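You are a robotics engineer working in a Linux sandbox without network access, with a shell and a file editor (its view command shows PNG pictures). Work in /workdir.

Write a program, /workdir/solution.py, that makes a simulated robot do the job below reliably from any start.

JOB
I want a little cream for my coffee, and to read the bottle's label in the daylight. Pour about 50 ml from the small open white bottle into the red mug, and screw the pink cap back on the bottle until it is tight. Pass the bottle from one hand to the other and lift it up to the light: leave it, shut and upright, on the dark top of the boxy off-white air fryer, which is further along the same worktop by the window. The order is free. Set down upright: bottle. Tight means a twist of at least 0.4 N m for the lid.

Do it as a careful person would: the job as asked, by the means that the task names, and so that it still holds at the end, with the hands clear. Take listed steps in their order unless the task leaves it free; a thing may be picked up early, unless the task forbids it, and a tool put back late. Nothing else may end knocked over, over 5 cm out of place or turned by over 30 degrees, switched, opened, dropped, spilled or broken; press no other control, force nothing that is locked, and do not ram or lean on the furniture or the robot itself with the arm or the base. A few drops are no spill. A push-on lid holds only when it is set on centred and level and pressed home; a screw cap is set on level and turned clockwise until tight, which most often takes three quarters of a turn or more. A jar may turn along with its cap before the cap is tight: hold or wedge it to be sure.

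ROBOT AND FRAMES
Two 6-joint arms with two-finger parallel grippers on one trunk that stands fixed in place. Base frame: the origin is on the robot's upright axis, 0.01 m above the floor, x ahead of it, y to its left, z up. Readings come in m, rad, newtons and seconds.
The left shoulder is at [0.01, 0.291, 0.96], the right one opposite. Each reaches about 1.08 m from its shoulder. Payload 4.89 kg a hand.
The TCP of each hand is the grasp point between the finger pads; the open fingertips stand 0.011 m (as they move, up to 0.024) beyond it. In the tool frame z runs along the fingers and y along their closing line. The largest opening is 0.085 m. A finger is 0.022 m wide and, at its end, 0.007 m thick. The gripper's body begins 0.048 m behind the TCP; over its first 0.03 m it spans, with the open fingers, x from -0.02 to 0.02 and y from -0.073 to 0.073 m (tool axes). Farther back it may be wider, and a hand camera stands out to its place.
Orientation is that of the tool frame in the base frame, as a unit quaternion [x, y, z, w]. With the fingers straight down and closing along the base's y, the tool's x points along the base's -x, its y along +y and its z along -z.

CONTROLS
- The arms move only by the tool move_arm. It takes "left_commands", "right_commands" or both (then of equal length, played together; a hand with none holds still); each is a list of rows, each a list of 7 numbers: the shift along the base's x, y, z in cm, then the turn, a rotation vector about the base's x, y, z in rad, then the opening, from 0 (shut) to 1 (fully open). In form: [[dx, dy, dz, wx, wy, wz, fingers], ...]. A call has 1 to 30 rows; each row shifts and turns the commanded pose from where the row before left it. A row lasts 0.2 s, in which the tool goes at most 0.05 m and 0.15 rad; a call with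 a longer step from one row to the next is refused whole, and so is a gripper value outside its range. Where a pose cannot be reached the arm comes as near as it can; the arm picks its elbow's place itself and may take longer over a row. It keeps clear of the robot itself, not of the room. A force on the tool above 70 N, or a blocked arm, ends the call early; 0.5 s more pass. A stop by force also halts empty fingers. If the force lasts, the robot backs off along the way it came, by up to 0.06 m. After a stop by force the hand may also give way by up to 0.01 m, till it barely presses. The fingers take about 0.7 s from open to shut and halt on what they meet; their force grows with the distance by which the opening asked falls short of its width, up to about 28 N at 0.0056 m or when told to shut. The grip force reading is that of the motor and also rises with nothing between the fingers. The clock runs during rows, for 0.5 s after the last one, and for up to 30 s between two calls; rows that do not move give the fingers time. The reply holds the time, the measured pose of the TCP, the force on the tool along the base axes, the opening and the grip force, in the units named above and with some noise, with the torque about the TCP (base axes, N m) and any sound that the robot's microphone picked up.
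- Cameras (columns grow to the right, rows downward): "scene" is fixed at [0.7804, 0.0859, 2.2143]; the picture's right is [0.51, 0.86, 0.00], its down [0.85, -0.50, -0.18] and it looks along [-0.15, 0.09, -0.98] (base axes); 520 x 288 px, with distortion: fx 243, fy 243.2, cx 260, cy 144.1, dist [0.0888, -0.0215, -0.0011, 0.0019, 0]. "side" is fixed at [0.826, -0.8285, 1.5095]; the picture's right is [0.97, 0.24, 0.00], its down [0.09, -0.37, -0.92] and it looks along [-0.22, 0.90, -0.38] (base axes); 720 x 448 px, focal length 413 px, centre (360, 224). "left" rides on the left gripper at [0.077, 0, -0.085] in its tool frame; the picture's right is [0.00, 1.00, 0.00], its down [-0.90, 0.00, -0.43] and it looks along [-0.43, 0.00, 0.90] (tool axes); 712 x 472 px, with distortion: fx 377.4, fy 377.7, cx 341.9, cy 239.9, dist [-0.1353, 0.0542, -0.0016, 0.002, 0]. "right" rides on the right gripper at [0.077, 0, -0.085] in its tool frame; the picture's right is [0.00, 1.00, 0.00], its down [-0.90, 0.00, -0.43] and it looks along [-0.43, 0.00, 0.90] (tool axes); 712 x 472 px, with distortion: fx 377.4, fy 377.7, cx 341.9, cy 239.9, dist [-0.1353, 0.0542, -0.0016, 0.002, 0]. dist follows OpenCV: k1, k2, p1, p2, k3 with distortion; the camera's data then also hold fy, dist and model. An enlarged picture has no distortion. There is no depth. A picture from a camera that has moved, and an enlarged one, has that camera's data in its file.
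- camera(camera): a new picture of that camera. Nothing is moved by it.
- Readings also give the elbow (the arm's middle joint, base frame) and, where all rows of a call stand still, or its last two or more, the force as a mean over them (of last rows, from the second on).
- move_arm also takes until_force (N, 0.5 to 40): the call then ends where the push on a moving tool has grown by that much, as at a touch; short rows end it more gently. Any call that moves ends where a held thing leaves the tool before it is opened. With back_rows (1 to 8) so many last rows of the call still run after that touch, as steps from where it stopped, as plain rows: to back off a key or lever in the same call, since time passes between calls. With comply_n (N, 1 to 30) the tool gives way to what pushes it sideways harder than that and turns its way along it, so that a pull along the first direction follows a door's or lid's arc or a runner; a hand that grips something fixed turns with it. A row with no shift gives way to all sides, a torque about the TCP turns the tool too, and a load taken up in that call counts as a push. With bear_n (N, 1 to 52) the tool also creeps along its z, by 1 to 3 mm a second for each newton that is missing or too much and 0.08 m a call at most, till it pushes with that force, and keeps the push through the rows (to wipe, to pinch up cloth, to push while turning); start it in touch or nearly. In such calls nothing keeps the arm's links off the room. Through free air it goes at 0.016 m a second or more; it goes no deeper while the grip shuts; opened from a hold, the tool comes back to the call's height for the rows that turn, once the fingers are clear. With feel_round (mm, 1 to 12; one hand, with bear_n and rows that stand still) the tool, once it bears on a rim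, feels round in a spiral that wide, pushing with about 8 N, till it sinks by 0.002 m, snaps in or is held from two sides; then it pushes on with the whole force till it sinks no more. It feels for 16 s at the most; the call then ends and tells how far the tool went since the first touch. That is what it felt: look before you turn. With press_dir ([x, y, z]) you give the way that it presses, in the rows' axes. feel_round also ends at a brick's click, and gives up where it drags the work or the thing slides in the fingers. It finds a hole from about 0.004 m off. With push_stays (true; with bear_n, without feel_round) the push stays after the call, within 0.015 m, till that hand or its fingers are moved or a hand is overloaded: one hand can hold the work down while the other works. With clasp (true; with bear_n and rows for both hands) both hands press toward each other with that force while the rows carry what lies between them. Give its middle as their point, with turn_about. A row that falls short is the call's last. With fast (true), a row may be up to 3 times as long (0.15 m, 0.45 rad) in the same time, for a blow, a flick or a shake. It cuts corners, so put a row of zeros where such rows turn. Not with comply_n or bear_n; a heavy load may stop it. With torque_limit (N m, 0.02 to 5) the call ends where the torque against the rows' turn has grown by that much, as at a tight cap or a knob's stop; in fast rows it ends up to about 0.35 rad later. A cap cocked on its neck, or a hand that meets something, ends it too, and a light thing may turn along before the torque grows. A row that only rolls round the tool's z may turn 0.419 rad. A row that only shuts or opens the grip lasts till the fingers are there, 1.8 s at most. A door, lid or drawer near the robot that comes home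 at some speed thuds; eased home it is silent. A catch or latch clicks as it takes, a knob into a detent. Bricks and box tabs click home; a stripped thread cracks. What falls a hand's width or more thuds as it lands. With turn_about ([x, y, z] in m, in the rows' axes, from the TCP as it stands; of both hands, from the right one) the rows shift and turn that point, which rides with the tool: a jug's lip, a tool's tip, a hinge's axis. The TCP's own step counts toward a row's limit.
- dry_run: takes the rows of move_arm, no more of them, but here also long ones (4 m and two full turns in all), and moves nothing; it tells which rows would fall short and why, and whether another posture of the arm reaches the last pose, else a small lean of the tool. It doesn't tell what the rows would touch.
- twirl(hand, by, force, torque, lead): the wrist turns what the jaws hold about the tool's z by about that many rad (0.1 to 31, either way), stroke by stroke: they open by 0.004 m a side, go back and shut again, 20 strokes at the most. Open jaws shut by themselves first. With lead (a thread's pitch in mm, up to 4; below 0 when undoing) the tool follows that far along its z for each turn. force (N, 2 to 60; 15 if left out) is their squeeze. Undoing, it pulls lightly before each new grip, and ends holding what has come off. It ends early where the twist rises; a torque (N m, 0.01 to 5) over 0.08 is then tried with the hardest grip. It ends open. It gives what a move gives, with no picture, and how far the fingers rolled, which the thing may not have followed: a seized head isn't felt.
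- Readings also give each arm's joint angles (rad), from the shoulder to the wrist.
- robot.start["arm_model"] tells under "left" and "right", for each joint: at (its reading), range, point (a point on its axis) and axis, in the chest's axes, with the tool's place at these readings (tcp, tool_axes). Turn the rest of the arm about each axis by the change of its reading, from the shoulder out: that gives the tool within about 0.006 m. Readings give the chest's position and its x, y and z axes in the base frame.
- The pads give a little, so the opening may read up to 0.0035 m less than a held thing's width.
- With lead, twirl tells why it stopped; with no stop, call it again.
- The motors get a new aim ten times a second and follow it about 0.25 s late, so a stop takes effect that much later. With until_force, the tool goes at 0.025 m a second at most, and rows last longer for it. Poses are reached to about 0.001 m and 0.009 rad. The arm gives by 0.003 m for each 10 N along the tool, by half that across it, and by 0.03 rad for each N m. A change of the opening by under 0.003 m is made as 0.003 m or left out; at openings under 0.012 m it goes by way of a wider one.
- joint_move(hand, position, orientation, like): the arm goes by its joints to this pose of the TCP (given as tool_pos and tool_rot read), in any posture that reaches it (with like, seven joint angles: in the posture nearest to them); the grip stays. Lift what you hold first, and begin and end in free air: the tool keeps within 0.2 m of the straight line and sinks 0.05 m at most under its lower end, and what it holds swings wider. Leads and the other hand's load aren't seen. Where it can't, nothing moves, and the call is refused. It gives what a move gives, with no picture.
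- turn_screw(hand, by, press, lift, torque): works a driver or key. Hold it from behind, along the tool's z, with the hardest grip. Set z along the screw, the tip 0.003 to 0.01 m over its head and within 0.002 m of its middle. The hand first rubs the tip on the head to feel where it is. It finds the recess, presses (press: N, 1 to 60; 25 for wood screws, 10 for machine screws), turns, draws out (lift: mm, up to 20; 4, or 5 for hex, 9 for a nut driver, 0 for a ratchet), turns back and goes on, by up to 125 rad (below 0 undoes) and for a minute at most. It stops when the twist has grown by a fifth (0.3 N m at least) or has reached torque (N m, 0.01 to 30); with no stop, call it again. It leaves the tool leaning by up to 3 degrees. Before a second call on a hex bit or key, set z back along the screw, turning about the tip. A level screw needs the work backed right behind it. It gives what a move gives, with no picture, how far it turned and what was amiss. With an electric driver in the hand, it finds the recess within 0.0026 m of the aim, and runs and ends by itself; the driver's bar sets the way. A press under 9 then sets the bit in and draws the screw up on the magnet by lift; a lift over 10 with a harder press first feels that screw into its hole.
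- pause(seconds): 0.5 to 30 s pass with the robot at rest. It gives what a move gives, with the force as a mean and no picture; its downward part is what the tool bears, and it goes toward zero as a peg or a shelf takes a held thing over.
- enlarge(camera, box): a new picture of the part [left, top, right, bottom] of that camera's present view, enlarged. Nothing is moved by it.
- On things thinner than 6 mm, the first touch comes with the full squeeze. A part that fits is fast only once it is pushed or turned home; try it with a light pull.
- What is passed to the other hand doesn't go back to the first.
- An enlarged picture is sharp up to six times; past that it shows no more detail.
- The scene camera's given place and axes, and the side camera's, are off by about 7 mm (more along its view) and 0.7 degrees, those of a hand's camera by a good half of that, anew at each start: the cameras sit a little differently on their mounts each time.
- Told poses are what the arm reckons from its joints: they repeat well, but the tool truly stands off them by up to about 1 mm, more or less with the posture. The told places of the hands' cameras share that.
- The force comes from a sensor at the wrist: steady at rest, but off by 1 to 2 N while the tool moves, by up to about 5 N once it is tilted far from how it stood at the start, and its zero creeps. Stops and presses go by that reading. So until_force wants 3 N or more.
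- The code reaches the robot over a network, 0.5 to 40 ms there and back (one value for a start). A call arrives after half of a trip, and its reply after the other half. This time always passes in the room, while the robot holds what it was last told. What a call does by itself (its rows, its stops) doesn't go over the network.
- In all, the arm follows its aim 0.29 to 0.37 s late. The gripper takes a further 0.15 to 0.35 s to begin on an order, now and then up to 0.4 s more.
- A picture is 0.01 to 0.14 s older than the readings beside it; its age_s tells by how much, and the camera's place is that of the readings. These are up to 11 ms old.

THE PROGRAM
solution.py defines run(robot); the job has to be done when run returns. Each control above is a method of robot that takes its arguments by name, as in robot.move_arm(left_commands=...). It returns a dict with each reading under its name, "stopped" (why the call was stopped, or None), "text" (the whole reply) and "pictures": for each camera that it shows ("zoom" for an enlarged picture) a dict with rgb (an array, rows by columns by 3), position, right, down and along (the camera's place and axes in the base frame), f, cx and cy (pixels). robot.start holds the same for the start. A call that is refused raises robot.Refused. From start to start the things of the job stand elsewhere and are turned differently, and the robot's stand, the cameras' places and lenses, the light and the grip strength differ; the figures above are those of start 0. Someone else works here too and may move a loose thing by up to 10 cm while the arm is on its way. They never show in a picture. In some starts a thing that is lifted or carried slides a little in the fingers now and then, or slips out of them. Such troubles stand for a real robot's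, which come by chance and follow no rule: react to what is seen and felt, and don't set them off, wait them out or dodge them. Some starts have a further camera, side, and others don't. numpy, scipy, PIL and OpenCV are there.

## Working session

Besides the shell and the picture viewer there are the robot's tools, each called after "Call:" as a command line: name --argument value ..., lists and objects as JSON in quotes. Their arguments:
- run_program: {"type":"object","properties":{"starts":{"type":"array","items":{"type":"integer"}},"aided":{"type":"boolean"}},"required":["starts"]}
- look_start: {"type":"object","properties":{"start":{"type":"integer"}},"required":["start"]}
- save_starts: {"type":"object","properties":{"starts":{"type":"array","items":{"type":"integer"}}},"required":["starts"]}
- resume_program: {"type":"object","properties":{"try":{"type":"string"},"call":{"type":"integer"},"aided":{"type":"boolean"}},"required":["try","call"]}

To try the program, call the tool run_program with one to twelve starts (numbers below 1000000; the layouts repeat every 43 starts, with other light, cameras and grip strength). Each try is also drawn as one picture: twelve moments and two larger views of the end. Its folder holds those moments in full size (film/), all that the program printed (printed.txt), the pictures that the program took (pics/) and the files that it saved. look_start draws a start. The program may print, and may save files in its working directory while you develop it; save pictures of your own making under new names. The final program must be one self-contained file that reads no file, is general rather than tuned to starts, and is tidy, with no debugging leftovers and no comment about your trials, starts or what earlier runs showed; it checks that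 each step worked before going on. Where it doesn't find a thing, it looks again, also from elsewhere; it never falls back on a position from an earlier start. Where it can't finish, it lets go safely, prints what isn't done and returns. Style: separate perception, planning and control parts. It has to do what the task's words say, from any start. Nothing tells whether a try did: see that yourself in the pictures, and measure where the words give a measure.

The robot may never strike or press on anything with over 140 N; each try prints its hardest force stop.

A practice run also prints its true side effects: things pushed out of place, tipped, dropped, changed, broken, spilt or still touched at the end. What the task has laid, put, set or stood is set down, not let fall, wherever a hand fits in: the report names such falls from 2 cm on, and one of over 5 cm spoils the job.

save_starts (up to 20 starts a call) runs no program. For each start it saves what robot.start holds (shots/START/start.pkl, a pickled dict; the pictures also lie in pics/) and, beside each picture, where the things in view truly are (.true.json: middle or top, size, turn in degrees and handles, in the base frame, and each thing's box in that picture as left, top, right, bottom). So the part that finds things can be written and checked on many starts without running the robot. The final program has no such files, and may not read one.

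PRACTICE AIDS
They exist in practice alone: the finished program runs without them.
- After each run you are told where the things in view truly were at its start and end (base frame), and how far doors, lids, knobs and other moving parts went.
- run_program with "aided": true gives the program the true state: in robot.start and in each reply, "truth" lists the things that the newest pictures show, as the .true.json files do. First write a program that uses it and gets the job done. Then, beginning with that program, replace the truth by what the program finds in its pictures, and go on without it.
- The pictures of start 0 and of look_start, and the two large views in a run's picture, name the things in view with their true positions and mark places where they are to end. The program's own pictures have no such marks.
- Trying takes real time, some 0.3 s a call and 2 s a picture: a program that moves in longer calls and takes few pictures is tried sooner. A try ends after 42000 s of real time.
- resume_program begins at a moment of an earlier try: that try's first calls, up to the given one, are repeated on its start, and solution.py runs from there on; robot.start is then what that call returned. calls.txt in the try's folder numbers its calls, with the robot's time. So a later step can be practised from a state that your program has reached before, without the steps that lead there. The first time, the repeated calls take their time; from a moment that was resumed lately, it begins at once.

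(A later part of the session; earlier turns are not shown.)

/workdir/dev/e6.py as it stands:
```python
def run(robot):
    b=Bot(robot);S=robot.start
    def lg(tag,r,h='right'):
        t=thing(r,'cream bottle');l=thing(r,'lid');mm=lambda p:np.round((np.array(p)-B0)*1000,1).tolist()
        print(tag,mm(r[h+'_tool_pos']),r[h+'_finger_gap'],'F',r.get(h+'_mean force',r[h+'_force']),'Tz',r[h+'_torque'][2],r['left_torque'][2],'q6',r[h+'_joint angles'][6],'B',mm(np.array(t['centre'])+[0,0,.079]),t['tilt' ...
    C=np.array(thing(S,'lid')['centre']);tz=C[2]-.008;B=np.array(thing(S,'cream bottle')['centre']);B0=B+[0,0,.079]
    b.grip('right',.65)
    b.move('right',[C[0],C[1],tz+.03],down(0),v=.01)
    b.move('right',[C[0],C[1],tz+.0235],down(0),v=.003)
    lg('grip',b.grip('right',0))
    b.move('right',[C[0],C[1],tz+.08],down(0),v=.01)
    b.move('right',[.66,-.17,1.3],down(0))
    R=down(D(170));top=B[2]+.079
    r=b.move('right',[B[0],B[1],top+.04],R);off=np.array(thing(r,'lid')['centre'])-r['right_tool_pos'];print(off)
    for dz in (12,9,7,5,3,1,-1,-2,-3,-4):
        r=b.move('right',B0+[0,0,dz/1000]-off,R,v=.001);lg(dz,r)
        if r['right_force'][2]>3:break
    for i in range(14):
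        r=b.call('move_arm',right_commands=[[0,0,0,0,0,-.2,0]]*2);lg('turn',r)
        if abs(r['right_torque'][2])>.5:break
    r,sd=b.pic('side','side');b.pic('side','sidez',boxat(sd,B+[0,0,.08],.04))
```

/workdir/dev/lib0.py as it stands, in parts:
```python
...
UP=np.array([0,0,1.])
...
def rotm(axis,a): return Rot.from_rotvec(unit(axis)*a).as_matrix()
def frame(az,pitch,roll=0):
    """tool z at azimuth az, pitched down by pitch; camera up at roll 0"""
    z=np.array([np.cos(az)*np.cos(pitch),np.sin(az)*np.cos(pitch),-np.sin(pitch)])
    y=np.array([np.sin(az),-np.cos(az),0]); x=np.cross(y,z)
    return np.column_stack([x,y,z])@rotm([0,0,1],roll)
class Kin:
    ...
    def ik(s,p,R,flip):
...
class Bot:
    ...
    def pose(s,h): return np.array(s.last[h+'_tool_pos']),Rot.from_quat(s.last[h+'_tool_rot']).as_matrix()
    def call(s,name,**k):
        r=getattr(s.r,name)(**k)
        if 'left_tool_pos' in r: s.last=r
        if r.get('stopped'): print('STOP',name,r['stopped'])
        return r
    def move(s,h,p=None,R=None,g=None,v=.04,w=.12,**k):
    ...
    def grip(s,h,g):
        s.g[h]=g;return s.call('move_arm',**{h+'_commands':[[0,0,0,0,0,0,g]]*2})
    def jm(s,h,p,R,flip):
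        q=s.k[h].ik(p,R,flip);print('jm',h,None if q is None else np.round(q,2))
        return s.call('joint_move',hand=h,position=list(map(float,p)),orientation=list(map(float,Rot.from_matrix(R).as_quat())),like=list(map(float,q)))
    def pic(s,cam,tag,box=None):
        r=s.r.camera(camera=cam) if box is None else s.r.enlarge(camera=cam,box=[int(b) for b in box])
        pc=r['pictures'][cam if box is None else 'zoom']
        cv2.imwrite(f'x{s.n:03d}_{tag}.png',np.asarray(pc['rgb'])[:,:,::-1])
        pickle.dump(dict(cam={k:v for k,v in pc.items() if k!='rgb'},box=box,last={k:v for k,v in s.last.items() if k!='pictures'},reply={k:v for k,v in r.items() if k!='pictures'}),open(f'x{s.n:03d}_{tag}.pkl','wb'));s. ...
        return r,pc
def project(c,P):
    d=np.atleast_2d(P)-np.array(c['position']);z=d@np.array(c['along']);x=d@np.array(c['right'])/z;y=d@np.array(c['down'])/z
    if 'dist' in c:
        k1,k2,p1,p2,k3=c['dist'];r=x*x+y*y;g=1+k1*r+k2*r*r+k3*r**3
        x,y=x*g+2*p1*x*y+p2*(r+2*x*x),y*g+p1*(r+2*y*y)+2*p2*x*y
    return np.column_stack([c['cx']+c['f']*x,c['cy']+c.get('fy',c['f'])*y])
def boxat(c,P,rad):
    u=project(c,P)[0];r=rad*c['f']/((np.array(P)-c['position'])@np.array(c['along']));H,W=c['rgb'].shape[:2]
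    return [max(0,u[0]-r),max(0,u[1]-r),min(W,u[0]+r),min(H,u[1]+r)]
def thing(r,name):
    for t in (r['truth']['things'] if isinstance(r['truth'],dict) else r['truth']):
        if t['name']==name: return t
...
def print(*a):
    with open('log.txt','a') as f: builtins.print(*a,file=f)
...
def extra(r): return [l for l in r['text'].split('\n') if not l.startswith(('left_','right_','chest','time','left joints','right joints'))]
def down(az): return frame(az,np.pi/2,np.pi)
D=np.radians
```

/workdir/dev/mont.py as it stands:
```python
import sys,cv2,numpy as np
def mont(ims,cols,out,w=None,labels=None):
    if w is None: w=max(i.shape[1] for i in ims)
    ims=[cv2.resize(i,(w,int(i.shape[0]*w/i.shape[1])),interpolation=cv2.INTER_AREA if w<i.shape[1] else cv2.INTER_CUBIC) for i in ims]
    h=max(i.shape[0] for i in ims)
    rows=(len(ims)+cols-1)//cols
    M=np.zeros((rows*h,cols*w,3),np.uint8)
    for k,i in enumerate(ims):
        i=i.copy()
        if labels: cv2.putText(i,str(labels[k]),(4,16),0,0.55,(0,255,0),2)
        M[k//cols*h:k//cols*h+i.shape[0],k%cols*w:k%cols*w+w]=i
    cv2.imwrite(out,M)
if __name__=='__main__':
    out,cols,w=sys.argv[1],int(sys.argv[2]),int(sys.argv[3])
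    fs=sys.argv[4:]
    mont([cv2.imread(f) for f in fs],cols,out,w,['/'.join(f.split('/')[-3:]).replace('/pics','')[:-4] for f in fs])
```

```bash
cd /workdir; R=$(ls -d runs/* | tail -1); cut -c1-300 $R/log.txt; tail -3 $R/calls.txt
```

```text
grip [209.0, -146.9, -310.8] 0.0372 F [-0.36, 0.1, -0.04] Tz 0.02 -0.06 q6 0.192 B [0.0, 0.0, 0.0] 0 106.0 L [209.0, -148.0, -327.0] 0 -4.0 []
[ 0.0017 -0.0009 -0.017 ]
12 [-2.0, 0.2, 29.4] 0.0372 F [-0.2, 0.2, -0.5] Tz 0.0 -0.03 q6 -2.487 B [0.0, 0.0, 0.0] 0 106.0 L [-1.0, 0.0, 13.0] 0 166.0 []
9 [-1.4, 1.3, 25.3] 0.0372 F [-0.1, -0.8, 0.0] Tz 0.02 -0.04 q6 -2.485 B [0.0, 0.0, 0.0] 0 106.0 L [0.0, 1.0, 8.0] 0 166.0 []
7 [-1.6, 0.4, 24.0] 0.0372 F [-0.2, 0.7, 0.3] Tz 0.02 -0.02 q6 -2.494 B [0.0, 0.0, 0.0] 0 106.0 L [-1.0, -1.0, 7.0] 0 167.0 []
5 [-2.1, 1.3, 22.3] 0.0372 F [-0.2, -0.3, -0.1] Tz 0.01 -0.05 q6 -2.485 B [0.0, 0.0, 0.0] 0 106.0 L [-1.0, 1.0, 5.0] 0 166.0 []
3 [-1.9, 1.2, 19.6] 0.0372 F [0.0, -0.4, -0.3] Tz 0.01 -0.06 q6 -2.482 B [0.0, 0.0, 0.0] 0 106.0 L [0.0, 0.0, 3.0] 0 166.0 []
1 [-1.8, 1.3, 18.3] 0.0372 F [0.4, 0.0, -0.2] Tz 0.0 0.0 q6 -2.487 B [0.0, 0.0, 0.0] 0 106.0 L [-1.0, 1.0, 2.0] 1 166.0 []
-1 [-1.7, 0.6, 15.8] 0.0372 F [0.1, 0.6, -0.6] Tz 0.01 -0.08 q6 -2.492 B [0.0, 0.0, 0.0] 0 106.0 L [0.0, 0.0, -1.0] 0 167.0 []
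-2 [-1.5, 0.5, 15.2] 0.0372 F [0.4, 0.0, 1.4] Tz 0.05 -0.11 q6 -2.484 B [0.0, -1.0, 0.0] 0 106.0 L [0.0, 0.0, -2.0] 0 166.0 []
-3 [-1.8, 0.5, 14.7] 0.0372 F [0.4, -1.1, 4.3] Tz 0.03 -0.15 q6 -2.485 B [0.0, 0.0, -1.0] 0 106.0 L [-1.0, 0.0, -2.0] 0 166.0 []
turn [-1.5, 1.0, 14.8] 0.0372 F [-0.3, 0.0, 2.6] Tz 0.03 -0.2 q6 -2.089 B [0.0, 0.0, 0.0] 0 105.0 L [0.0, 0.0, -2.0] 0 144.0 []
turn [-1.8, 1.0, 14.7] 0.0372 F [1.3, -0.6, 3.4] Tz 0.05 -0.16 q6 -1.688 B [-1.0, 0.0, 0.0] 0 105.0 L [-1.0, 0.0, -2.0] 0 121.0 []
turn [-1.7, 1.2, 14.4] 0.0372 F [1.6, 0.0, 2.9] Tz 0.04 -0.16 q6 -1.29 B [-1.0, 0.0, 0.0] 0 105.0 L [-1.0, 0.0, -3.0] 0 98.0 []
turn [-1.4, 1.1, 13.9] 0.0372 F [2.7, -0.2, 3.3] Tz 0.05 -0.17 q6 -0.887 B [-1.0, 0.0, 0.0] 0 105.0 L [-1.0, 0.0, -3.0] 0 75.0 []
turn [-1.3, 1.2, 14.1] 0.0372 F [2.0, -0.7, 2.3] Tz 0.04 -0.13 q6 -0.489 B [-1.0, 0.0, 0.0] 0 105.0 L [-1.0, 0.0, -3.0] 0 52.0 []
turn [-1.1, 1.1, 14.0] 0.0372 F [3.2, -0.2, 1.5] Tz 0.03 -0.14 q6 -0.091 B [-1.0, 0.0, 0.0] 0 105.0 L [-1.0, 0.0, -3.0] 0 29.0 []
turn [-1.0, 1.0, 13.9] 0.0372 F [2.9, -0.5, 0.5] Tz 0.03 -0.14 q6 0.311 B [-1.0, 0.0, 1.0] 0 105.0 L [-1.0, 0.0, -3.0] 0 6.0 []
turn [-0.4, 1.0, 14.0] 0.0372 F [1.9, -1.5, 0.5] Tz 0.05 -0.1 q6 0.709 B [-1.0, 0.0, 1.0] 0 105.0 L [-1.0, 0.0, -3.0] 0 -17.0 []
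turn [-0.5, 1.0, 13.8] 0.0372 F [3.7, -1.4, -0.5] Tz 0.04 -0.07 q6 1.108 B [-1.0, 0.0, 1.0] 0 105.0 L [-1.0, 1.0, -3.0] 0 -39.0 []
turn [-0.9, 0.5, 13.3] 0.0372 F [3.3, -1.3, 0.2] Tz 0.05 -0.06 q6 1.511 B [-1.0, 0.0, 0.0] 0 105.0 L [-1.0, 1.0, -4.0] 0 -63.0 []
turn [-1.4, 0.2, 12.9] 0.0372 F [1.4, -1.8, 1.4] Tz 0.29 -0.28 q6 1.901 B [-1.0, 0.0, 0.0] 0 105.0 L [-1.0, 0.0, -4.0] 0 -85.0 []
turn [-2.3, 1.3, 13.0] 0.0372 F [-0.3, -0.3, -2.7] Tz 0.74 -0.85 q6 2.288 B [-1.0, 1.0, 1.0] 0 99.0 L [-2.0, 2.0, -4.0] 0 -107.0 []
103 125.8 s move_arm
104 125.8 s camera
105 125.8 s enlarge
```

```bash
cd /workdir
cat > dev/e7.py <<'E'
def run(robot):
    b=Bot(robot);S=robot.start
    sc=S['pictures']['scene']
    B=np.array(thing(S,'cream bottle')['centre']);M=np.array(thing(S,'red mug')['centre']);F=np.array(thing(S,'air fryer')['centre'])
    tz=thing(S,'red mug')['foot_top_z'][0];a0=D(thing(S,'air fryer')['yaw']+90)
    b.pic('scene','scz',boxat(sc,(B+M)/2,.27))
    print('grip',b.grip('right',0)['right_grip_force'],b.grip('left',0)['left_grip_force']);b.grip('right',1);b.grip('left',1)
    c=(B+M)/2;c[2]=tz+.05
    def view(c,az,el,dist,roll):
        R=frame(az,el,roll)@rotm([0,1,0],.445-.15)
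        pos=c-frame(az,el)[:,2]*dist
        return pos-R@[.077,0,-.085],R
    V=[(0,35,.4,0),(25,55,.38,70),(-25,50,.38,-70),(0,25,.3,0)]
    for i,(az,el,dist,roll) in enumerate(V):
        p,R=view(c,a0+D(az),D(el),dist,D(roll));print(p,b.k['right'].ik(p,R,-1))
        if i==0:b.jm('right',p,R,-1)
        else:b.move('right',p,R)
        r,pc=b.pic('right',f'v{i}')
        if abs(B[0]-.825)<.001:
            b.pic('right',f'v{i}b',boxat(pc,B,.085));b.pic('right',f'v{i}n',boxat(pc,B+UP*.07,.03));b.pic('right',f'v{i}m',boxat(pc,M,.065));b.pic('right',f'v{i}c',boxat(pc,thing(r,'lid')['centre'],.03))
    h='left' if abs(a0)<.5 else 'right'
    p,R=view(F+UP*.12,a0,D(38),.45,0);b.jm(h,p,R,-1);b.pic(h,'fry')
    if abs(B[0]-.825)<.001:
        p,R=view(M,a0+D(10),D(65),.26,0);b.move('right',p,R);r,pc=b.pic('right','in');b.pic('right','inm',boxat(pc,M+UP*.02,.065))
        b.move('right',[.55,-.25,1.2],frame(0,0))
        p,R=view(np.array([.42,-.25,1.2]),D(-80),D(15),.5,0);b.jm('left',p,R,1)
        r,pc=b.pic('left','g');b.pic('left','g1',boxat(pc,[.42,-.25,1.22],.13))
        b.move('right',[.55,-.25,1.2],frame(0,0,D(105)));b.pic('left','g2',boxat(pc,[.42,-.25,1.22],.13))
        b.move('right',[.55,-.25,1.2],frame(0,0,D(15)));b.pic('left','g3',boxat(pc,[.42,-.25,1.22],.13))
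E
cat dev/lib0.py dev/e7.py > solution.py
python3 - <<'E'
import sys;sys.path.insert(0,'dev')
from lib0 import *
from builtins import print
S=pickle.load(open('shots/0/start.pkl','rb'))
def view(c,az,el,dist,roll):
    R=frame(az,el,roll)@rotm([0,1,0],.445-.15)
    pos=c-frame(az,el)[:,2]*dist
    return pos-R@[.077,0,-.085],R
p,R=view(np.array([.42,-.25,1.2]),D(-80),D(15),.5,0);print(p,R,Kin(S,'left').ik(p,R,1),Kin(S,'left').ik(p,R,-1))
E
```

```text
[0.35133017 0.13944595 1.25527349] [[-0.00576417 -0.98480775  0.17355248]
 [ 0.03269021 -0.17364818 -0.98426504]
 [ 0.99944891  0.          0.03319451]] [-0.390174   -0.39162187  0.          1.9796478  -0.1367607   0.21814264
 -0.15039634] [-0.390174   -0.30436162  0.          2.46204319  3.57448759 -0.21814264
  2.99119632]
```

```bash
cd /workdir; python3 - <<'E'
s=open('dev/e7.py').read()
s=s.replace("[.55,-.25,1.2],frame(0,","[.7,-.15,1.2],frame(D(35),").replace("view(np.array([.42,-.25,1.2]),D(-80),D(15),.5,0);b.jm('left',p,R,1)","view(np.array([.6,-.22,1.2]),D(-55),D(15),.55,0);b.jm('left',p,R,-1)").replace("[.42,-.25,1.22]","[.59,-.227,1.22]")
open('dev/e7.py','w').write(s)
E
cat dev/lib0.py dev/e7.py > solution.py
```

```text
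(no output)
```

Call:
run_program --starts '[0,6,19,4,2,101,202,303]' --aided true

```text
start 0: the program ran to its end; ended at 41 s after 42 calls; force stops 0; side effects: none; picture: runs/011_start0/film.png
truly, at the start (base frame, m): cream bottle middle [0.825, -0.091, 0.969], turned -74.0 degrees; red mug middle [0.928, -0.225, 0.936], turned -30.0 degrees; air fryer middle [0.843, 0.415, 1.04], turned -85.0 degrees
truly, at the end (base frame, m): cream bottle middle [0.825, -0.091, 0.969], turned -74.0 degrees; red mug middle [0.928, -0.225, 0.936], turned -30.0 degrees; air fryer middle [0.843, 0.415, 1.04], turned -85.0 degrees; lid middle [0.765, -0.003, 0.898], turned 5.0 degrees; sugar bowl middle [0.714, 0.122, 0.915], turned 5.0 degrees; can crusher ram middle [1.09, -0.155, 1.099], slid to 0.0 (shut 0.0, open 0.1); air fryer timer dial middle [0.701, 0.344, 1.126], turned to 0.0 degrees (shut 0.0, open 270.0); sugar spoon middle [0.807, 0.142, 0.894], turned 5.0 degrees
truly, parts that move: can crusher ram slides from 0 (shut) to 100 (open) mm: 0 at the start, 0 to 0 on the way, 0 at the end; air fryer temperature dial turns from 0 (shut) to 270 (open) degrees: 0 at the start, 0 to 0 on the way, 0 at the end; air fryer timer dial turns from 0 (shut) to 270 (open) degrees: 0 at the start, 0 to 0 on the way, 0 at the end; air fryer basket slides from 0 (shut) to 195 (open) mm: 0 at the start, 0 to 0 on the way, 0 at the end; can crusher lever turns from 0 (shut) to 125 (open) degrees: 0 at the start, 0 to 0 on the way, 0 at the end

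start 6: the program crashed; ended at 8 s after 5 calls; force stops 0; side effects: none; picture: runs/011_start6/film.png
truly, at the start (base frame, m): cream bottle middle [0.504, -0.773, 0.983], turned -109.0 degrees; red mug middle [0.283, -0.769, 0.95], turned -59.0 degrees; air fryer middle [0.85, -0.448, 1.054], turned -136.0 degrees
truly, at the end (base frame, m): cream bottle middle [0.504, -0.773, 0.983], turned -109.0 degrees; red mug middle [0.283, -0.769, 0.95], turned -59.0 degrees; air fryer middle [0.85, -0.448, 1.054], turned -136.0 degrees
Traceback (most recent call last):
  File "solution.py", line 102, in run
    if i==0:b.jm('right',p,R,-1)
            ~~~~^^^^^^^^^^^^^^^^
  File "solution.py", line 59, in jm
    return s.call('joint_move',hand=h,position=list(map(float,p)),orientation=list(map(float,Rot.from_matrix(R).as_quat())),like=list(map(float,q)))
                                                                                                                                      ~~~^^^^^^^^^
TypeError: 'NoneType' object is not iterable

start 19: the program ran to its end; ended at 26 s after 15 calls; force stops 0; side effects: none; picture: runs/011_start19/film.png
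truly, at the start (base frame, m): cream bottle middle [0.74, -0.281, 0.975], turned 80.0 degrees; red mug middle [0.628, -0.326, 0.942], turned -32.0 degrees; air fryer middle [0.856, 0.223, 1.046], turned -97.0 degrees; air fryer timer dial middle [0.703, 0.183, 1.132], turned to 0.0 degrees (shut 0.0, open 270.0)
truly, at the end (base frame, m): cream bottle middle [0.74, -0.281, 0.975], turned 80.0 degrees; red mug middle [0.628, -0.326, 0.942], turned -32.0 degrees; air fryer middle [0.856, 0.223, 1.046], turned -97.0 degrees; lid middle [0.693, -0.17, 0.904], turned -7.0 degrees; air fryer temperature dial middle [0.717, 0.299, 1.132], turned to 0.0 degrees (shut 0.0, open 270.0); air fryer timer dial middle [0.703, 0.183, 1.132], turned to 0.0 degrees (shut 0.0, open 270.0); sugar bowl middle [0.669, -0.036, 0.921], turned -7.0 degrees; sugar spoon middle [0.764, -0.037, 0.9], turned -7.0 degrees; air fryer basket middle [0.77, 0.234, 0.983], slid to 0.0 (shut 0.0, open 0.195)
truly, parts that move: air fryer timer dial turns from 0 (shut) to 270 (open) degrees: 0 at the start, 0 to 0 on the way, 0 at the end; air fryer temperature dial turns from 0 (shut) to 270 (open) degrees: 0 at the start, 0 to 0 on the way, 0 at the end; air fryer basket slides from 0 (shut) to 195 (open) mm: 0 at the start, 0 to 0 on the way, 0 at the end

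start 4: the program ran to its end; ended at 26 s after 15 calls; force stops 0; side effects: none; picture: runs/011_start4/film.png
truly, at the start (base frame, m): cream bottle middle [0.895, -0.172, 0.978], turned 122.0 degrees; red mug middle [0.722, -0.384, 0.945], turned 117.0 degrees; air fryer middle [0.879, 0.269, 1.049], turned -100.0 degrees
truly, at the end (base frame, m): cream bottle middle [0.895, -0.172, 0.978], turned 122.0 degrees; red mug middle [0.722, -0.384, 0.945], turned 117.0 degrees; air fryer middle [0.879, 0.269, 1.049], turned -100.0 degrees; lid middle [0.786, -0.128, 0.907], turned -1.0 degrees; air fryer temperature dial middle [0.743, 0.35, 1.135], turned to 0.0 degrees (shut 0.0, open 270.0); air fryer timer dial middle [0.724, 0.236, 1.135], turned to 0.0 degrees (shut 0.0, open 270.0); sugar bowl middle [0.749, 0.003, 0.924], turned -1.0 degrees; sugar spoon middle [0.844, 0.012, 0.903], turned -2.0 degrees; air fryer basket middle [0.793, 0.283, 0.986], slid to 0.0 (shut 0.0, open 0.195); measuring jug middle [0.971, 0.011, 0.964], turned -161.0 degrees
truly, parts that move: air fryer temperature dial turns from 0 (shut) to 270 (open) degrees: 0 at the start, 0 to 0 on the way, 0 at the end; air fryer timer dial turns from 0 (shut) to 270 (open) degrees: 0 at the start, 0 to 0 on the way, 0 at the end; air fryer basket slides from 0 (shut) to 195 (open) mm: 0 at the start, 0 to 0 on the way, 0 at the end

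start 2: the program ran to its end; ended at 26 s after 15 calls; force stops 0; side effects: none; picture: runs/011_start2/film.png
truly, at the start (base frame, m): cream bottle middle [0.898, -0.089, 0.981], turned -87.0 degrees; red mug middle [0.927, -0.217, 0.948], turned -23.0 degrees; air fryer middle [0.792, 0.401, 1.052], turned -94.0 degrees
truly, at the end (base frame, m): cream bottle middle [0.898, -0.089, 0.981], turned -87.0 degrees; red mug middle [0.927, -0.217, 0.948], turned -23.0 degrees; air fryer middle [0.792, 0.401, 1.052], turned -94.0 degrees; lid middle [0.779, -0.038, 0.91], turned 5.0 degrees; sugar bowl middle [0.727, 0.088, 0.927], turned 5.0 degrees; air fryer timer dial middle [0.64, 0.355, 1.138], turned to 0.0 degrees (shut 0.0, open 270.0); air fryer temperature dial middle [0.649, 0.471, 1.138], turned to 0.0 degrees (shut 0.0, open 270.0); sugar spoon middle [0.82, 0.108, 0.906], turned 5.0 degrees; measuring jug middle [0.946, 0.122, 0.967], turned -155.0 degrees; can crusher ram middle [1.104, -0.189, 1.11], slid to 0.0 (shut 0.0, open 0.1); air fryer basket middle [0.705, 0.408, 0.988], slid to 0.0 (shut 0.0, open 0.195); empty can middle [1.095, 0.067, 0.959], turned -55.0 degrees
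truly, parts that move: can crusher ram slides from 0 (shut) to 100 (open) mm: 0 at the start, 0 to 0 on the way, 0 at the end; air fryer timer dial turns from 0 (shut) to 270 (open) degrees: 0 at the start, 0 to 0 on the way, 0 at the end; air fryer temperature dial turns from 0 (shut) to 270 (open) degrees: 0 at the start, 0 to 0 on the way, 0 at the end; air fryer basket slides from 0 (shut) to 195 (open) mm: 0 at the start, 0 to 0 on the way, 0 at the end

start 101: the program ran to its end; ended at 26 s after 15 calls; force stops 0; side effects: none; picture: runs/011_start101/film.png
truly, at the start (base frame, m): cream bottle middle [0.765, -0.281, 0.983], turned 64.0 degrees; red mug middle [0.616, -0.37, 0.95], turned -72.0 degrees; air fryer middle [0.85, 0.193, 1.054], turned -95.0 degrees; air fryer timer dial middle [0.698, 0.149, 1.14], turned to 0.0 degrees (shut 0.0, open 270.0)
truly, at the end (base frame, m): cream bottle middle [0.765, -0.281, 0.983], turned 64.0 degrees; red mug middle [0.616, -0.37, 0.95], turned -72.0 degrees; air fryer middle [0.85, 0.193, 1.054], turned -95.0 degrees; lid middle [0.698, -0.205, 0.912], turned -5.0 degrees; air fryer timer dial middle [0.698, 0.149, 1.14], turned to 0.0 degrees (shut 0.0, open 270.0); air fryer temperature dial middle [0.708, 0.264, 1.14], turned to 0.0 degrees (shut 0.0, open 270.0); sugar bowl middle [0.67, -0.072, 0.929], turned -5.0 degrees; sugar spoon middle [0.765, -0.069, 0.908], turned -6.0 degrees; air fryer basket middle [0.763, 0.201, 0.991], slid to 0.0 (shut 0.0, open 0.195)
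truly, parts that move: air fryer timer dial turns from 0 (shut) to 270 (open) degrees: 0 at the start, 0 to 0 on the way, 0 at the end; air fryer temperature dial turns from 0 (shut) to 270 (open) degrees: 0 at the start, 0 to 0 on the way, 0 at the end; air fryer basket slides from 0 (shut) to 195 (open) mm: 0 at the start, 0 to 0 on the way, 0 at the end

start 202: the program ran to its end; ended at 25 s after 15 calls; force stops 0; side effects: none; picture: runs/011_start202/film.png
truly, at the start (base frame, m): cream bottle middle [0.908, -0.138, 0.983], turned -150.0 degrees; red mug middle [0.912, -0.305, 0.95], turned 113.0 degrees; air fryer middle [0.905, 0.313, 1.054], turned -89.0 degrees
truly, at the end (base frame, m): cream bottle middle [0.908, -0.138, 0.983], turned -150.0 degrees; red mug middle [0.912, -0.305, 0.95], turned 113.0 degrees; air fryer middle [0.905, 0.313, 1.054], turned -89.0 degrees; lid middle [0.799, -0.099, 0.912], turned 1.0 degrees; air fryer temperature dial middle [0.757, 0.368, 1.14], turned to 0.0 degrees (shut 0.0, open 270.0); air fryer timer dial middle [0.759, 0.252, 1.14], turned to 0.0 degrees (shut 0.0, open 270.0); sugar bowl middle [0.756, 0.03, 0.929], turned 1.0 degrees; sugar spoon middle [0.851, 0.043, 0.908], turned 1.0 degrees; measuring jug middle [0.977, 0.048, 0.969], turned -159.0 degrees; air fryer basket middle [0.819, 0.312, 0.991], slid to 0.0 (shut 0.0, open 0.195); can crusher ram middle [1.112, -0.273, 1.113], slid to 0.0 (shut 0.0, open 0.1)
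truly, parts that move: can crusher ram slides from 0 (shut) to 100 (open) mm: 0 at the start, 0 to 0 on the way, 0 at the end; air fryer timer dial turns from 0 (shut) to 270 (open) degrees: 0 at the start, 0 to 0 on the way, 0 at the end; air fryer temperature dial turns from 0 (shut) to 270 (open) degrees: 0 at the start, 0 to 0 on the way, 0 at the end; air fryer basket slides from 0 (shut) to 195 (open) mm: 0 at the start, 0 to 0 on the way, 0 at the end

start 303: the program ran to its end; ended at 25 s after 15 calls; force stops 0; side effects: none; picture: runs/011_start303/film.png
truly, at the start (base frame, m): cream bottle middle [0.898, -0.089, 0.975], turned -87.0 degrees; red mug middle [0.927, -0.217, 0.942], turned -23.0 degrees; air fryer middle [0.792, 0.402, 1.046], turned -94.0 degrees; air fryer timer dial middle [0.64, 0.355, 1.132], turned to 0.0 degrees (shut 0.0, open 270.0)
truly, at the end (base frame, m): cream bottle middle [0.898, -0.089, 0.975], turned -87.0 degrees; red mug middle [0.927, -0.217, 0.942], turned -23.0 degrees; air fryer middle [0.792, 0.402, 1.046], turned -94.0 degrees; lid middle [0.779, -0.037, 0.904], turned 5.0 degrees; sugar bowl middle [0.727, 0.088, 0.921], turned 5.0 degrees; air fryer timer dial middle [0.64, 0.355, 1.132], turned to 0.0 degrees (shut 0.0, open 270.0); air fryer temperature dial middle [0.649, 0.471, 1.132], turned to 0.0 degrees (shut 0.0, open 270.0); sugar spoon middle [0.82, 0.108, 0.9], turned 5.0 degrees; measuring jug middle [0.946, 0.122, 0.961], turned -155.0 degrees; can crusher ram middle [1.104, -0.188, 1.105], slid to 0.0 (shut 0.0, open 0.1); air fryer basket middle [0.705, 0.408, 0.983], slid to 0.0 (shut 0.0, open 0.195); empty can middle [1.095, 0.067, 0.954], turned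 -55.0 degrees
truly, parts that move: air fryer timer dial turns from 0 (shut) to 270 (open) degrees: 0 at the start, 0 to 0 on the way, 0 at the end; can crusher ram slides from 0 (shut) to 100 (open) mm: 0 at the start, 0 to 0 on the way, 0 at the end; air fryer temperature dial turns from 0 (shut) to 270 (open) degrees: 0 at the start, 0 to 0 on the way, 0 at the end; air fryer basket slides from 0 (shut) to 195 (open) mm: 0 at the start, 0 to 0 on the way, 0 at the end
```

```bash
cd /workdir; grep -h 'grip\|STOP\|None' runs/011_*/log.txt
```

```text
grip 23.2 23.4
grip 24.6 27.4
grip 16.1 22.0
grip 25.8 26.2
grip 20.7 19.6
grip 34.9 31.9
grip 25.6 27.6
grip 27.3 27.5
[ 0.20539683 -0.57621347  1.08383561] None
jm right None
```

```bash
cd /workdir; python3 - <<'E'
import sys,glob;sys.path.insert(0,'dev')
from lib0 import *
from builtins import print
from mont import mont
ims=[]
for tag,ax in(('g3',0),('g2',1)):
    f=glob.glob(f'runs/011_start0/x*_{tag}.png')[0];im=cv2.imread(f);d=pickle.load(open(f[:-3]+'pkl','rb'));c=d['cam']
    p=np.array(d['last']['right_tool_pos']);R=Rot.from_quat(d['last']['right_tool_rot']).as_matrix()
    im=cv2.resize((255*(im/255.)**.6).astype(np.uint8),None,fx=1.4,fy=1.4)
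    def P(a,z):
        v=np.zeros(3);v[ax]=a;v[2]=z;return tuple((project(c,p+R@v)[0]*1.4).astype(int))
    for a in np.arange(-.1,.11,.02):
        cv2.line(im,P(a,-.32),P(a,.02),(0,255,0) if abs(a)>.001 else (0,0,255),1);cv2.putText(im,f'{a*100:.0f}',P(a,.025),0,.45,(0,255,255),1)
    for z in np.arange(-.32,.03,.02):
        cv2.line(im,P(-.1,z),P(.1,z),(0,255,0),1);cv2.putText(im,f'{-z*100:.0f}',P(-.11,z),0,.45,(0,255,255),1)
    ims.append(im)
mont(ims,2,'/tmp/a.png')
E
python3 dev/mont.py /tmp/b.png 4 500 runs/011_start19/x*.png runs/011_start202/x*{v1,fry}.png runs/011_start0/x*{inm,v3n,v3c,v3b}.png
```

```text
(no output)
```

View /tmp/a.png

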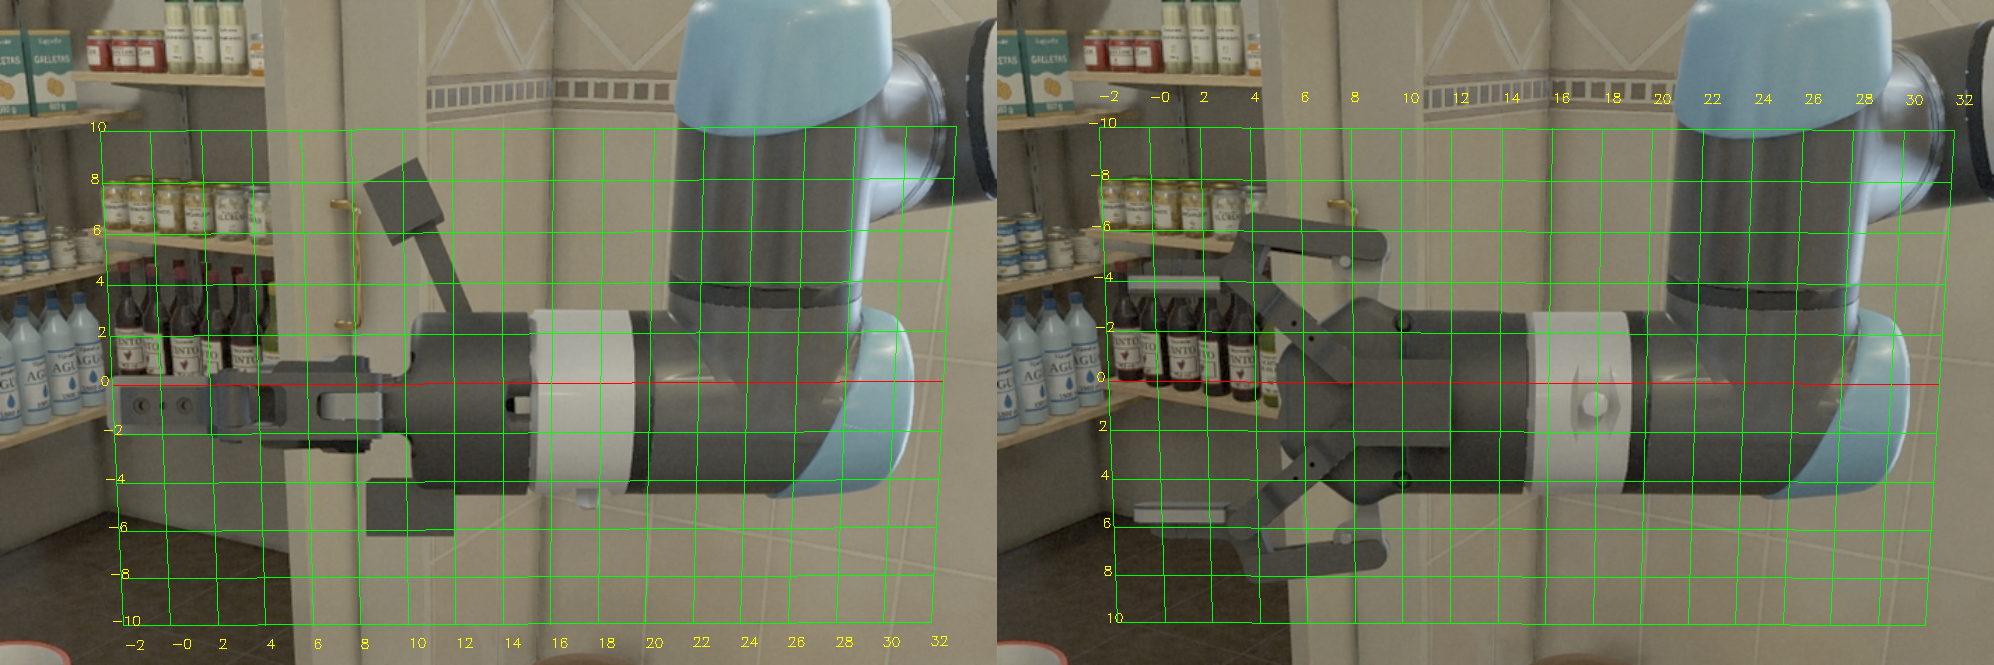

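View /tmp/b.png

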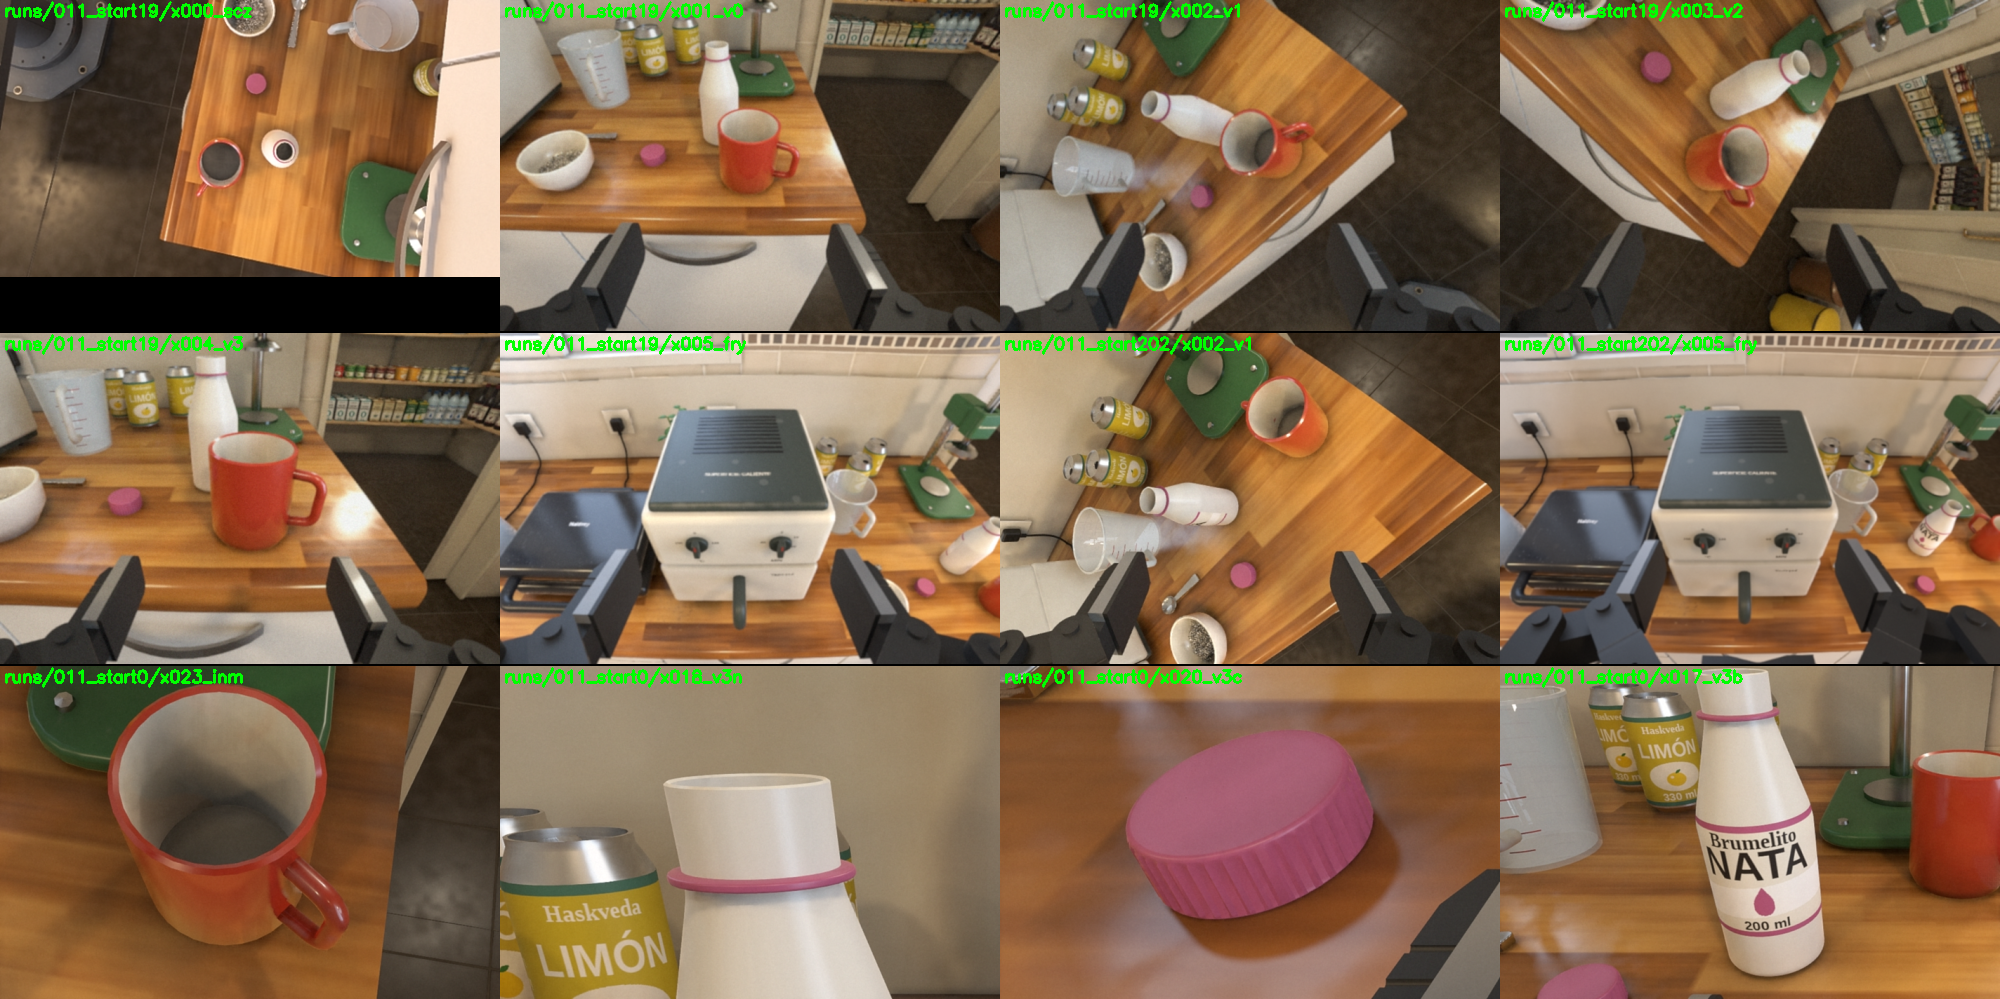

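```bash
cd /workdir
cat > dev/e8.py <<'E'
def run(robot):
    b=Bot(robot);S=robot.start
    B=np.array(thing(S,'cream bottle')['centre']);tz=thing(S,'red mug')['foot_top_z'][0];B0=np.array([.58,0,1.238])
    def lg(tag,r,h='right'):
        t=thing(r,'cream bottle');l=thing(r,'lid');mm=lambda p:np.round((np.array(p)-B0)*1000).astype(int).tolist()
        print(tag,r['right_grip_force'],r['left_grip_force'],'F',r[h+'_force'],'Tz',r[h+'_torque'][2],r['left_torque'][2],'q6',r[h+'_joint angles'][6],'B',mm(np.array(t['centre'])+[0,0,.079]),t['tilt'],t['yaw'],'L',mm(l['centre']),l.get('yaw'),[e[:60] for e in extra(r)])
    r=b.jm('right',[B[0]-.22,B[1]+.05,tz+.25],frame(0,.6),-1)
    r,pc=b.pic('right','r1');C=np.array(thing(r,'lid')['centre'])
    R0=frame(0 if B[0]>.8 else D(-52),D(10));H=.075;P=np.array([B[0],B[1],tz+H])
    b.move('right',P-R0[:,2]*.12,R0);b.move('right',P,R0,v=.02)
    b.grip('right',0);b.move('right',P+UP*.015,R0,v=.005);b.move('right',P+UP*.15,R0,v=.02)
    X=np.array([.58,0,1.08])
    lg('ho',b.move('right',X+UP*H,frame(D(65),D(10)),v=.03))
    RL=frame(D(-65),D(15));pL=np.array(thing(b.last,'cream bottle')['centre'])-UP*.042
    b.jm('left',pL-RL[:,2]*.14,RL,-1);b.move('left',pL,RL,v=.015);b.grip('left',0);b.grip('right',1)
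    p,R=b.pose('right');lg('rout',b.move('right',p-R[:,2]*.12,R,v=.02))
    b.move('right',[.55,-.3,1.2],frame(D(10),D(30)))
    r=b.jm('right',[C[0]-.08,C[1]-.08,tz+.2],down(0),1)
    r=b.move('right',[C[0],C[1],tz+.08],down(0),g=.65);r,_=b.pic('right','c');C=np.array(thing(r,'lid')['centre'])
    b.move('right',[C[0],C[1],tz+.05],down(0),v=.01);b.move('right',[C[0],C[1],tz+.0235],down(0),v=.004)
    b.grip('right',0);b.move('right',[C[0],C[1],tz+.08],down(0),v=.01);b.move('right',[.66,-.17,1.3],down(0))
    B=np.array(thing(b.last,'cream bottle')['centre']);B0=B+[0,0,.079]
    R=down(D(170));r=b.move('right',B0+UP*.05,R);off=np.array(thing(r,'lid')['centre'])-r['right_tool_pos'];print(off)
    r,pc=b.pic('right','over');b.pic('right','overz',boxat(pc,B0,.05))
    for dz in (12,9,7,5,3,1,-1,-2,-3,-4):
        r=b.move('right',B0+[0,0,dz/1000]-off,R,v=.003)
        if r['right_force'][2]>3:break
    lg(dz,r);n=0
    for i in range(40):
        r=b.call('move_arm',right_commands=[[0,0,-.01,0,0,-.2 if n==0 else -.07,0]]*2)
        n+=abs(r['right_torque'][2])>.2
        if n or i%4==0:lg('turn',r)
        if n>7:break
        if r['right_joint angles'][6]>2.4: b.grip('right',.6);b.call('move_arm',right_commands=[[0,0,0,0,0,.314,.6]]*10);b.grip('right',0)
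    r,pc=b.pic('right','tight')
E
cat dev/lib0.py dev/e8.py > solution.py
```

```text
(no output)
```

Call:
run_program --starts '[19,202]' --aided true

```text
start 19: the program ran to its end; ended at 88 s after 56 calls; force stops 0; side effects: cream bottle is still touched; cream bottle/cap is still touched; picture: runs/012_start19/film.png
truly, at the start (base frame, m): cream bottle middle [0.74, -0.281, 0.975], turned 80.0 degrees; red mug middle [0.628, -0.326, 0.942], turned -32.0 degrees; air fryer middle [0.856, 0.223, 1.046], turned -97.0 degrees; air fryer timer dial middle [0.703, 0.183, 1.132], turned to 0.0 degrees (shut 0.0, open 270.0)
truly, at the end (base frame, m): cream bottle middle [0.579, -0.001, 1.157], turned -172.0 degrees; red mug middle [0.629, -0.341, 0.942], turned -50.0 degrees; air fryer middle [0.856, 0.223, 1.046], turned -97.0 degrees; lid middle [0.579, 0.001, 1.231], turned -117.0 degrees; sugar bowl middle [0.669, -0.036, 0.921], turned -7.0 degrees; air fryer timer dial middle [0.703, 0.183, 1.132], turned to 0.0 degrees (shut 0.0, open 270.0); sugar spoon middle [0.764, -0.037, 0.9], turned -7.0 degrees; air fryer temperature dial middle [0.717, 0.299, 1.132], turned to 0.0 degrees (shut 0.0, open 270.0); air fryer basket middle [0.77, 0.234, 0.983], slid to 0.0 (shut 0.0, open 0.195); measuring jug middle [0.89, -0.05, 0.961], turned -167.0 degrees
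truly, parts that move: air fryer timer dial turns from 0 (shut) to 270 (open) degrees: 0 at the start, 0 to 0 on the way, 0 at the end; can crusher ram slides from 0 (shut) to 100 (open) mm: 0 at the start, 0 to 0 on the way, 0 at the end; air fryer basket slides from 0 (shut) to 195 (open) mm: 0 at the start, 0 to 0 on the way, 0 at the end; can crusher lever turns from 0 (shut) to 125 (open) degrees: 0 at the start, 0 to 0 on the way, 0 at the end; air fryer temperature dial turns from 0 (shut) to 270 (open) degrees: 0 at the start, 0 to 0 on the way, 0 at the end; small yellow food box lid turns from 0 (shut) to 115 (open) degrees: -0 at the start, -0 to -0 on the way, -0 at the end; food box cupboard right door turns from 0 (shut) to 95 (open) degrees: 0 at the start, 0 to 0 on the way, 0 at the end

start 202: the program ran to its end; ended at 87 s after 56 calls; force stops 0; side effects: cream bottle is still touched; cream bottle/cap is still touched; picture: runs/012_start202/film.png
truly, at the start (base frame, m): cream bottle middle [0.908, -0.138, 0.983], turned -150.0 degrees; red mug middle [0.912, -0.305, 0.95], turned 113.0 degrees; air fryer middle [0.905, 0.313, 1.054], turned -89.0 degrees
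truly, at the end (base frame, m): cream bottle middle [0.579, -0.002, 1.16], turned -85.0 degrees; red mug middle [0.912, -0.305, 0.95], turned 113.0 degrees; air fryer middle [0.905, 0.313, 1.054], turned -89.0 degrees; lid middle [0.578, -0.002, 1.235], turned -100.0 degrees; sugar bowl middle [0.756, 0.03, 0.929], turned 1.0 degrees; air fryer timer dial middle [0.759, 0.252, 1.14], turned to 0.0 degrees (shut 0.0, open 270.0); sugar spoon middle [0.851, 0.043, 0.908], turned 1.0 degrees; air fryer temperature dial middle [0.757, 0.368, 1.14], turned to 0.0 degrees (shut 0.0, open 270.0); air fryer basket middle [0.819, 0.312, 0.991], slid to 0.0 (shut 0.0, open 0.195); measuring jug middle [0.977, 0.048, 0.969], turned -159.0 degrees
truly, parts that move: air fryer timer dial turns from 0 (shut) to 270 (open) degrees: 0 at the start, 0 to 0 on the way, 0 at the end; can crusher ram slides from 0 (shut) to 100 (open) mm: 0 at the start, 0 to 0 on the way, 0 at the end; can crusher lever turns from 0 (shut) to 125 (open) degrees: 0 at the start, 0 to 0 on the way, 0 at the end; air fryer temperature dial turns from 0 (shut) to 270 (open) degrees: 0 at the start, 0 to 0 on the way, 0 at the end; air fryer basket slides from 0 (shut) to 195 (open) mm: 0 at the start, 0 to 0 on the way, 0 at the end; food box cupboard right door turns from 0 (shut) to 95 (open) degrees: 0 at the start, 0 to 0 on the way, 0 at the end
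```

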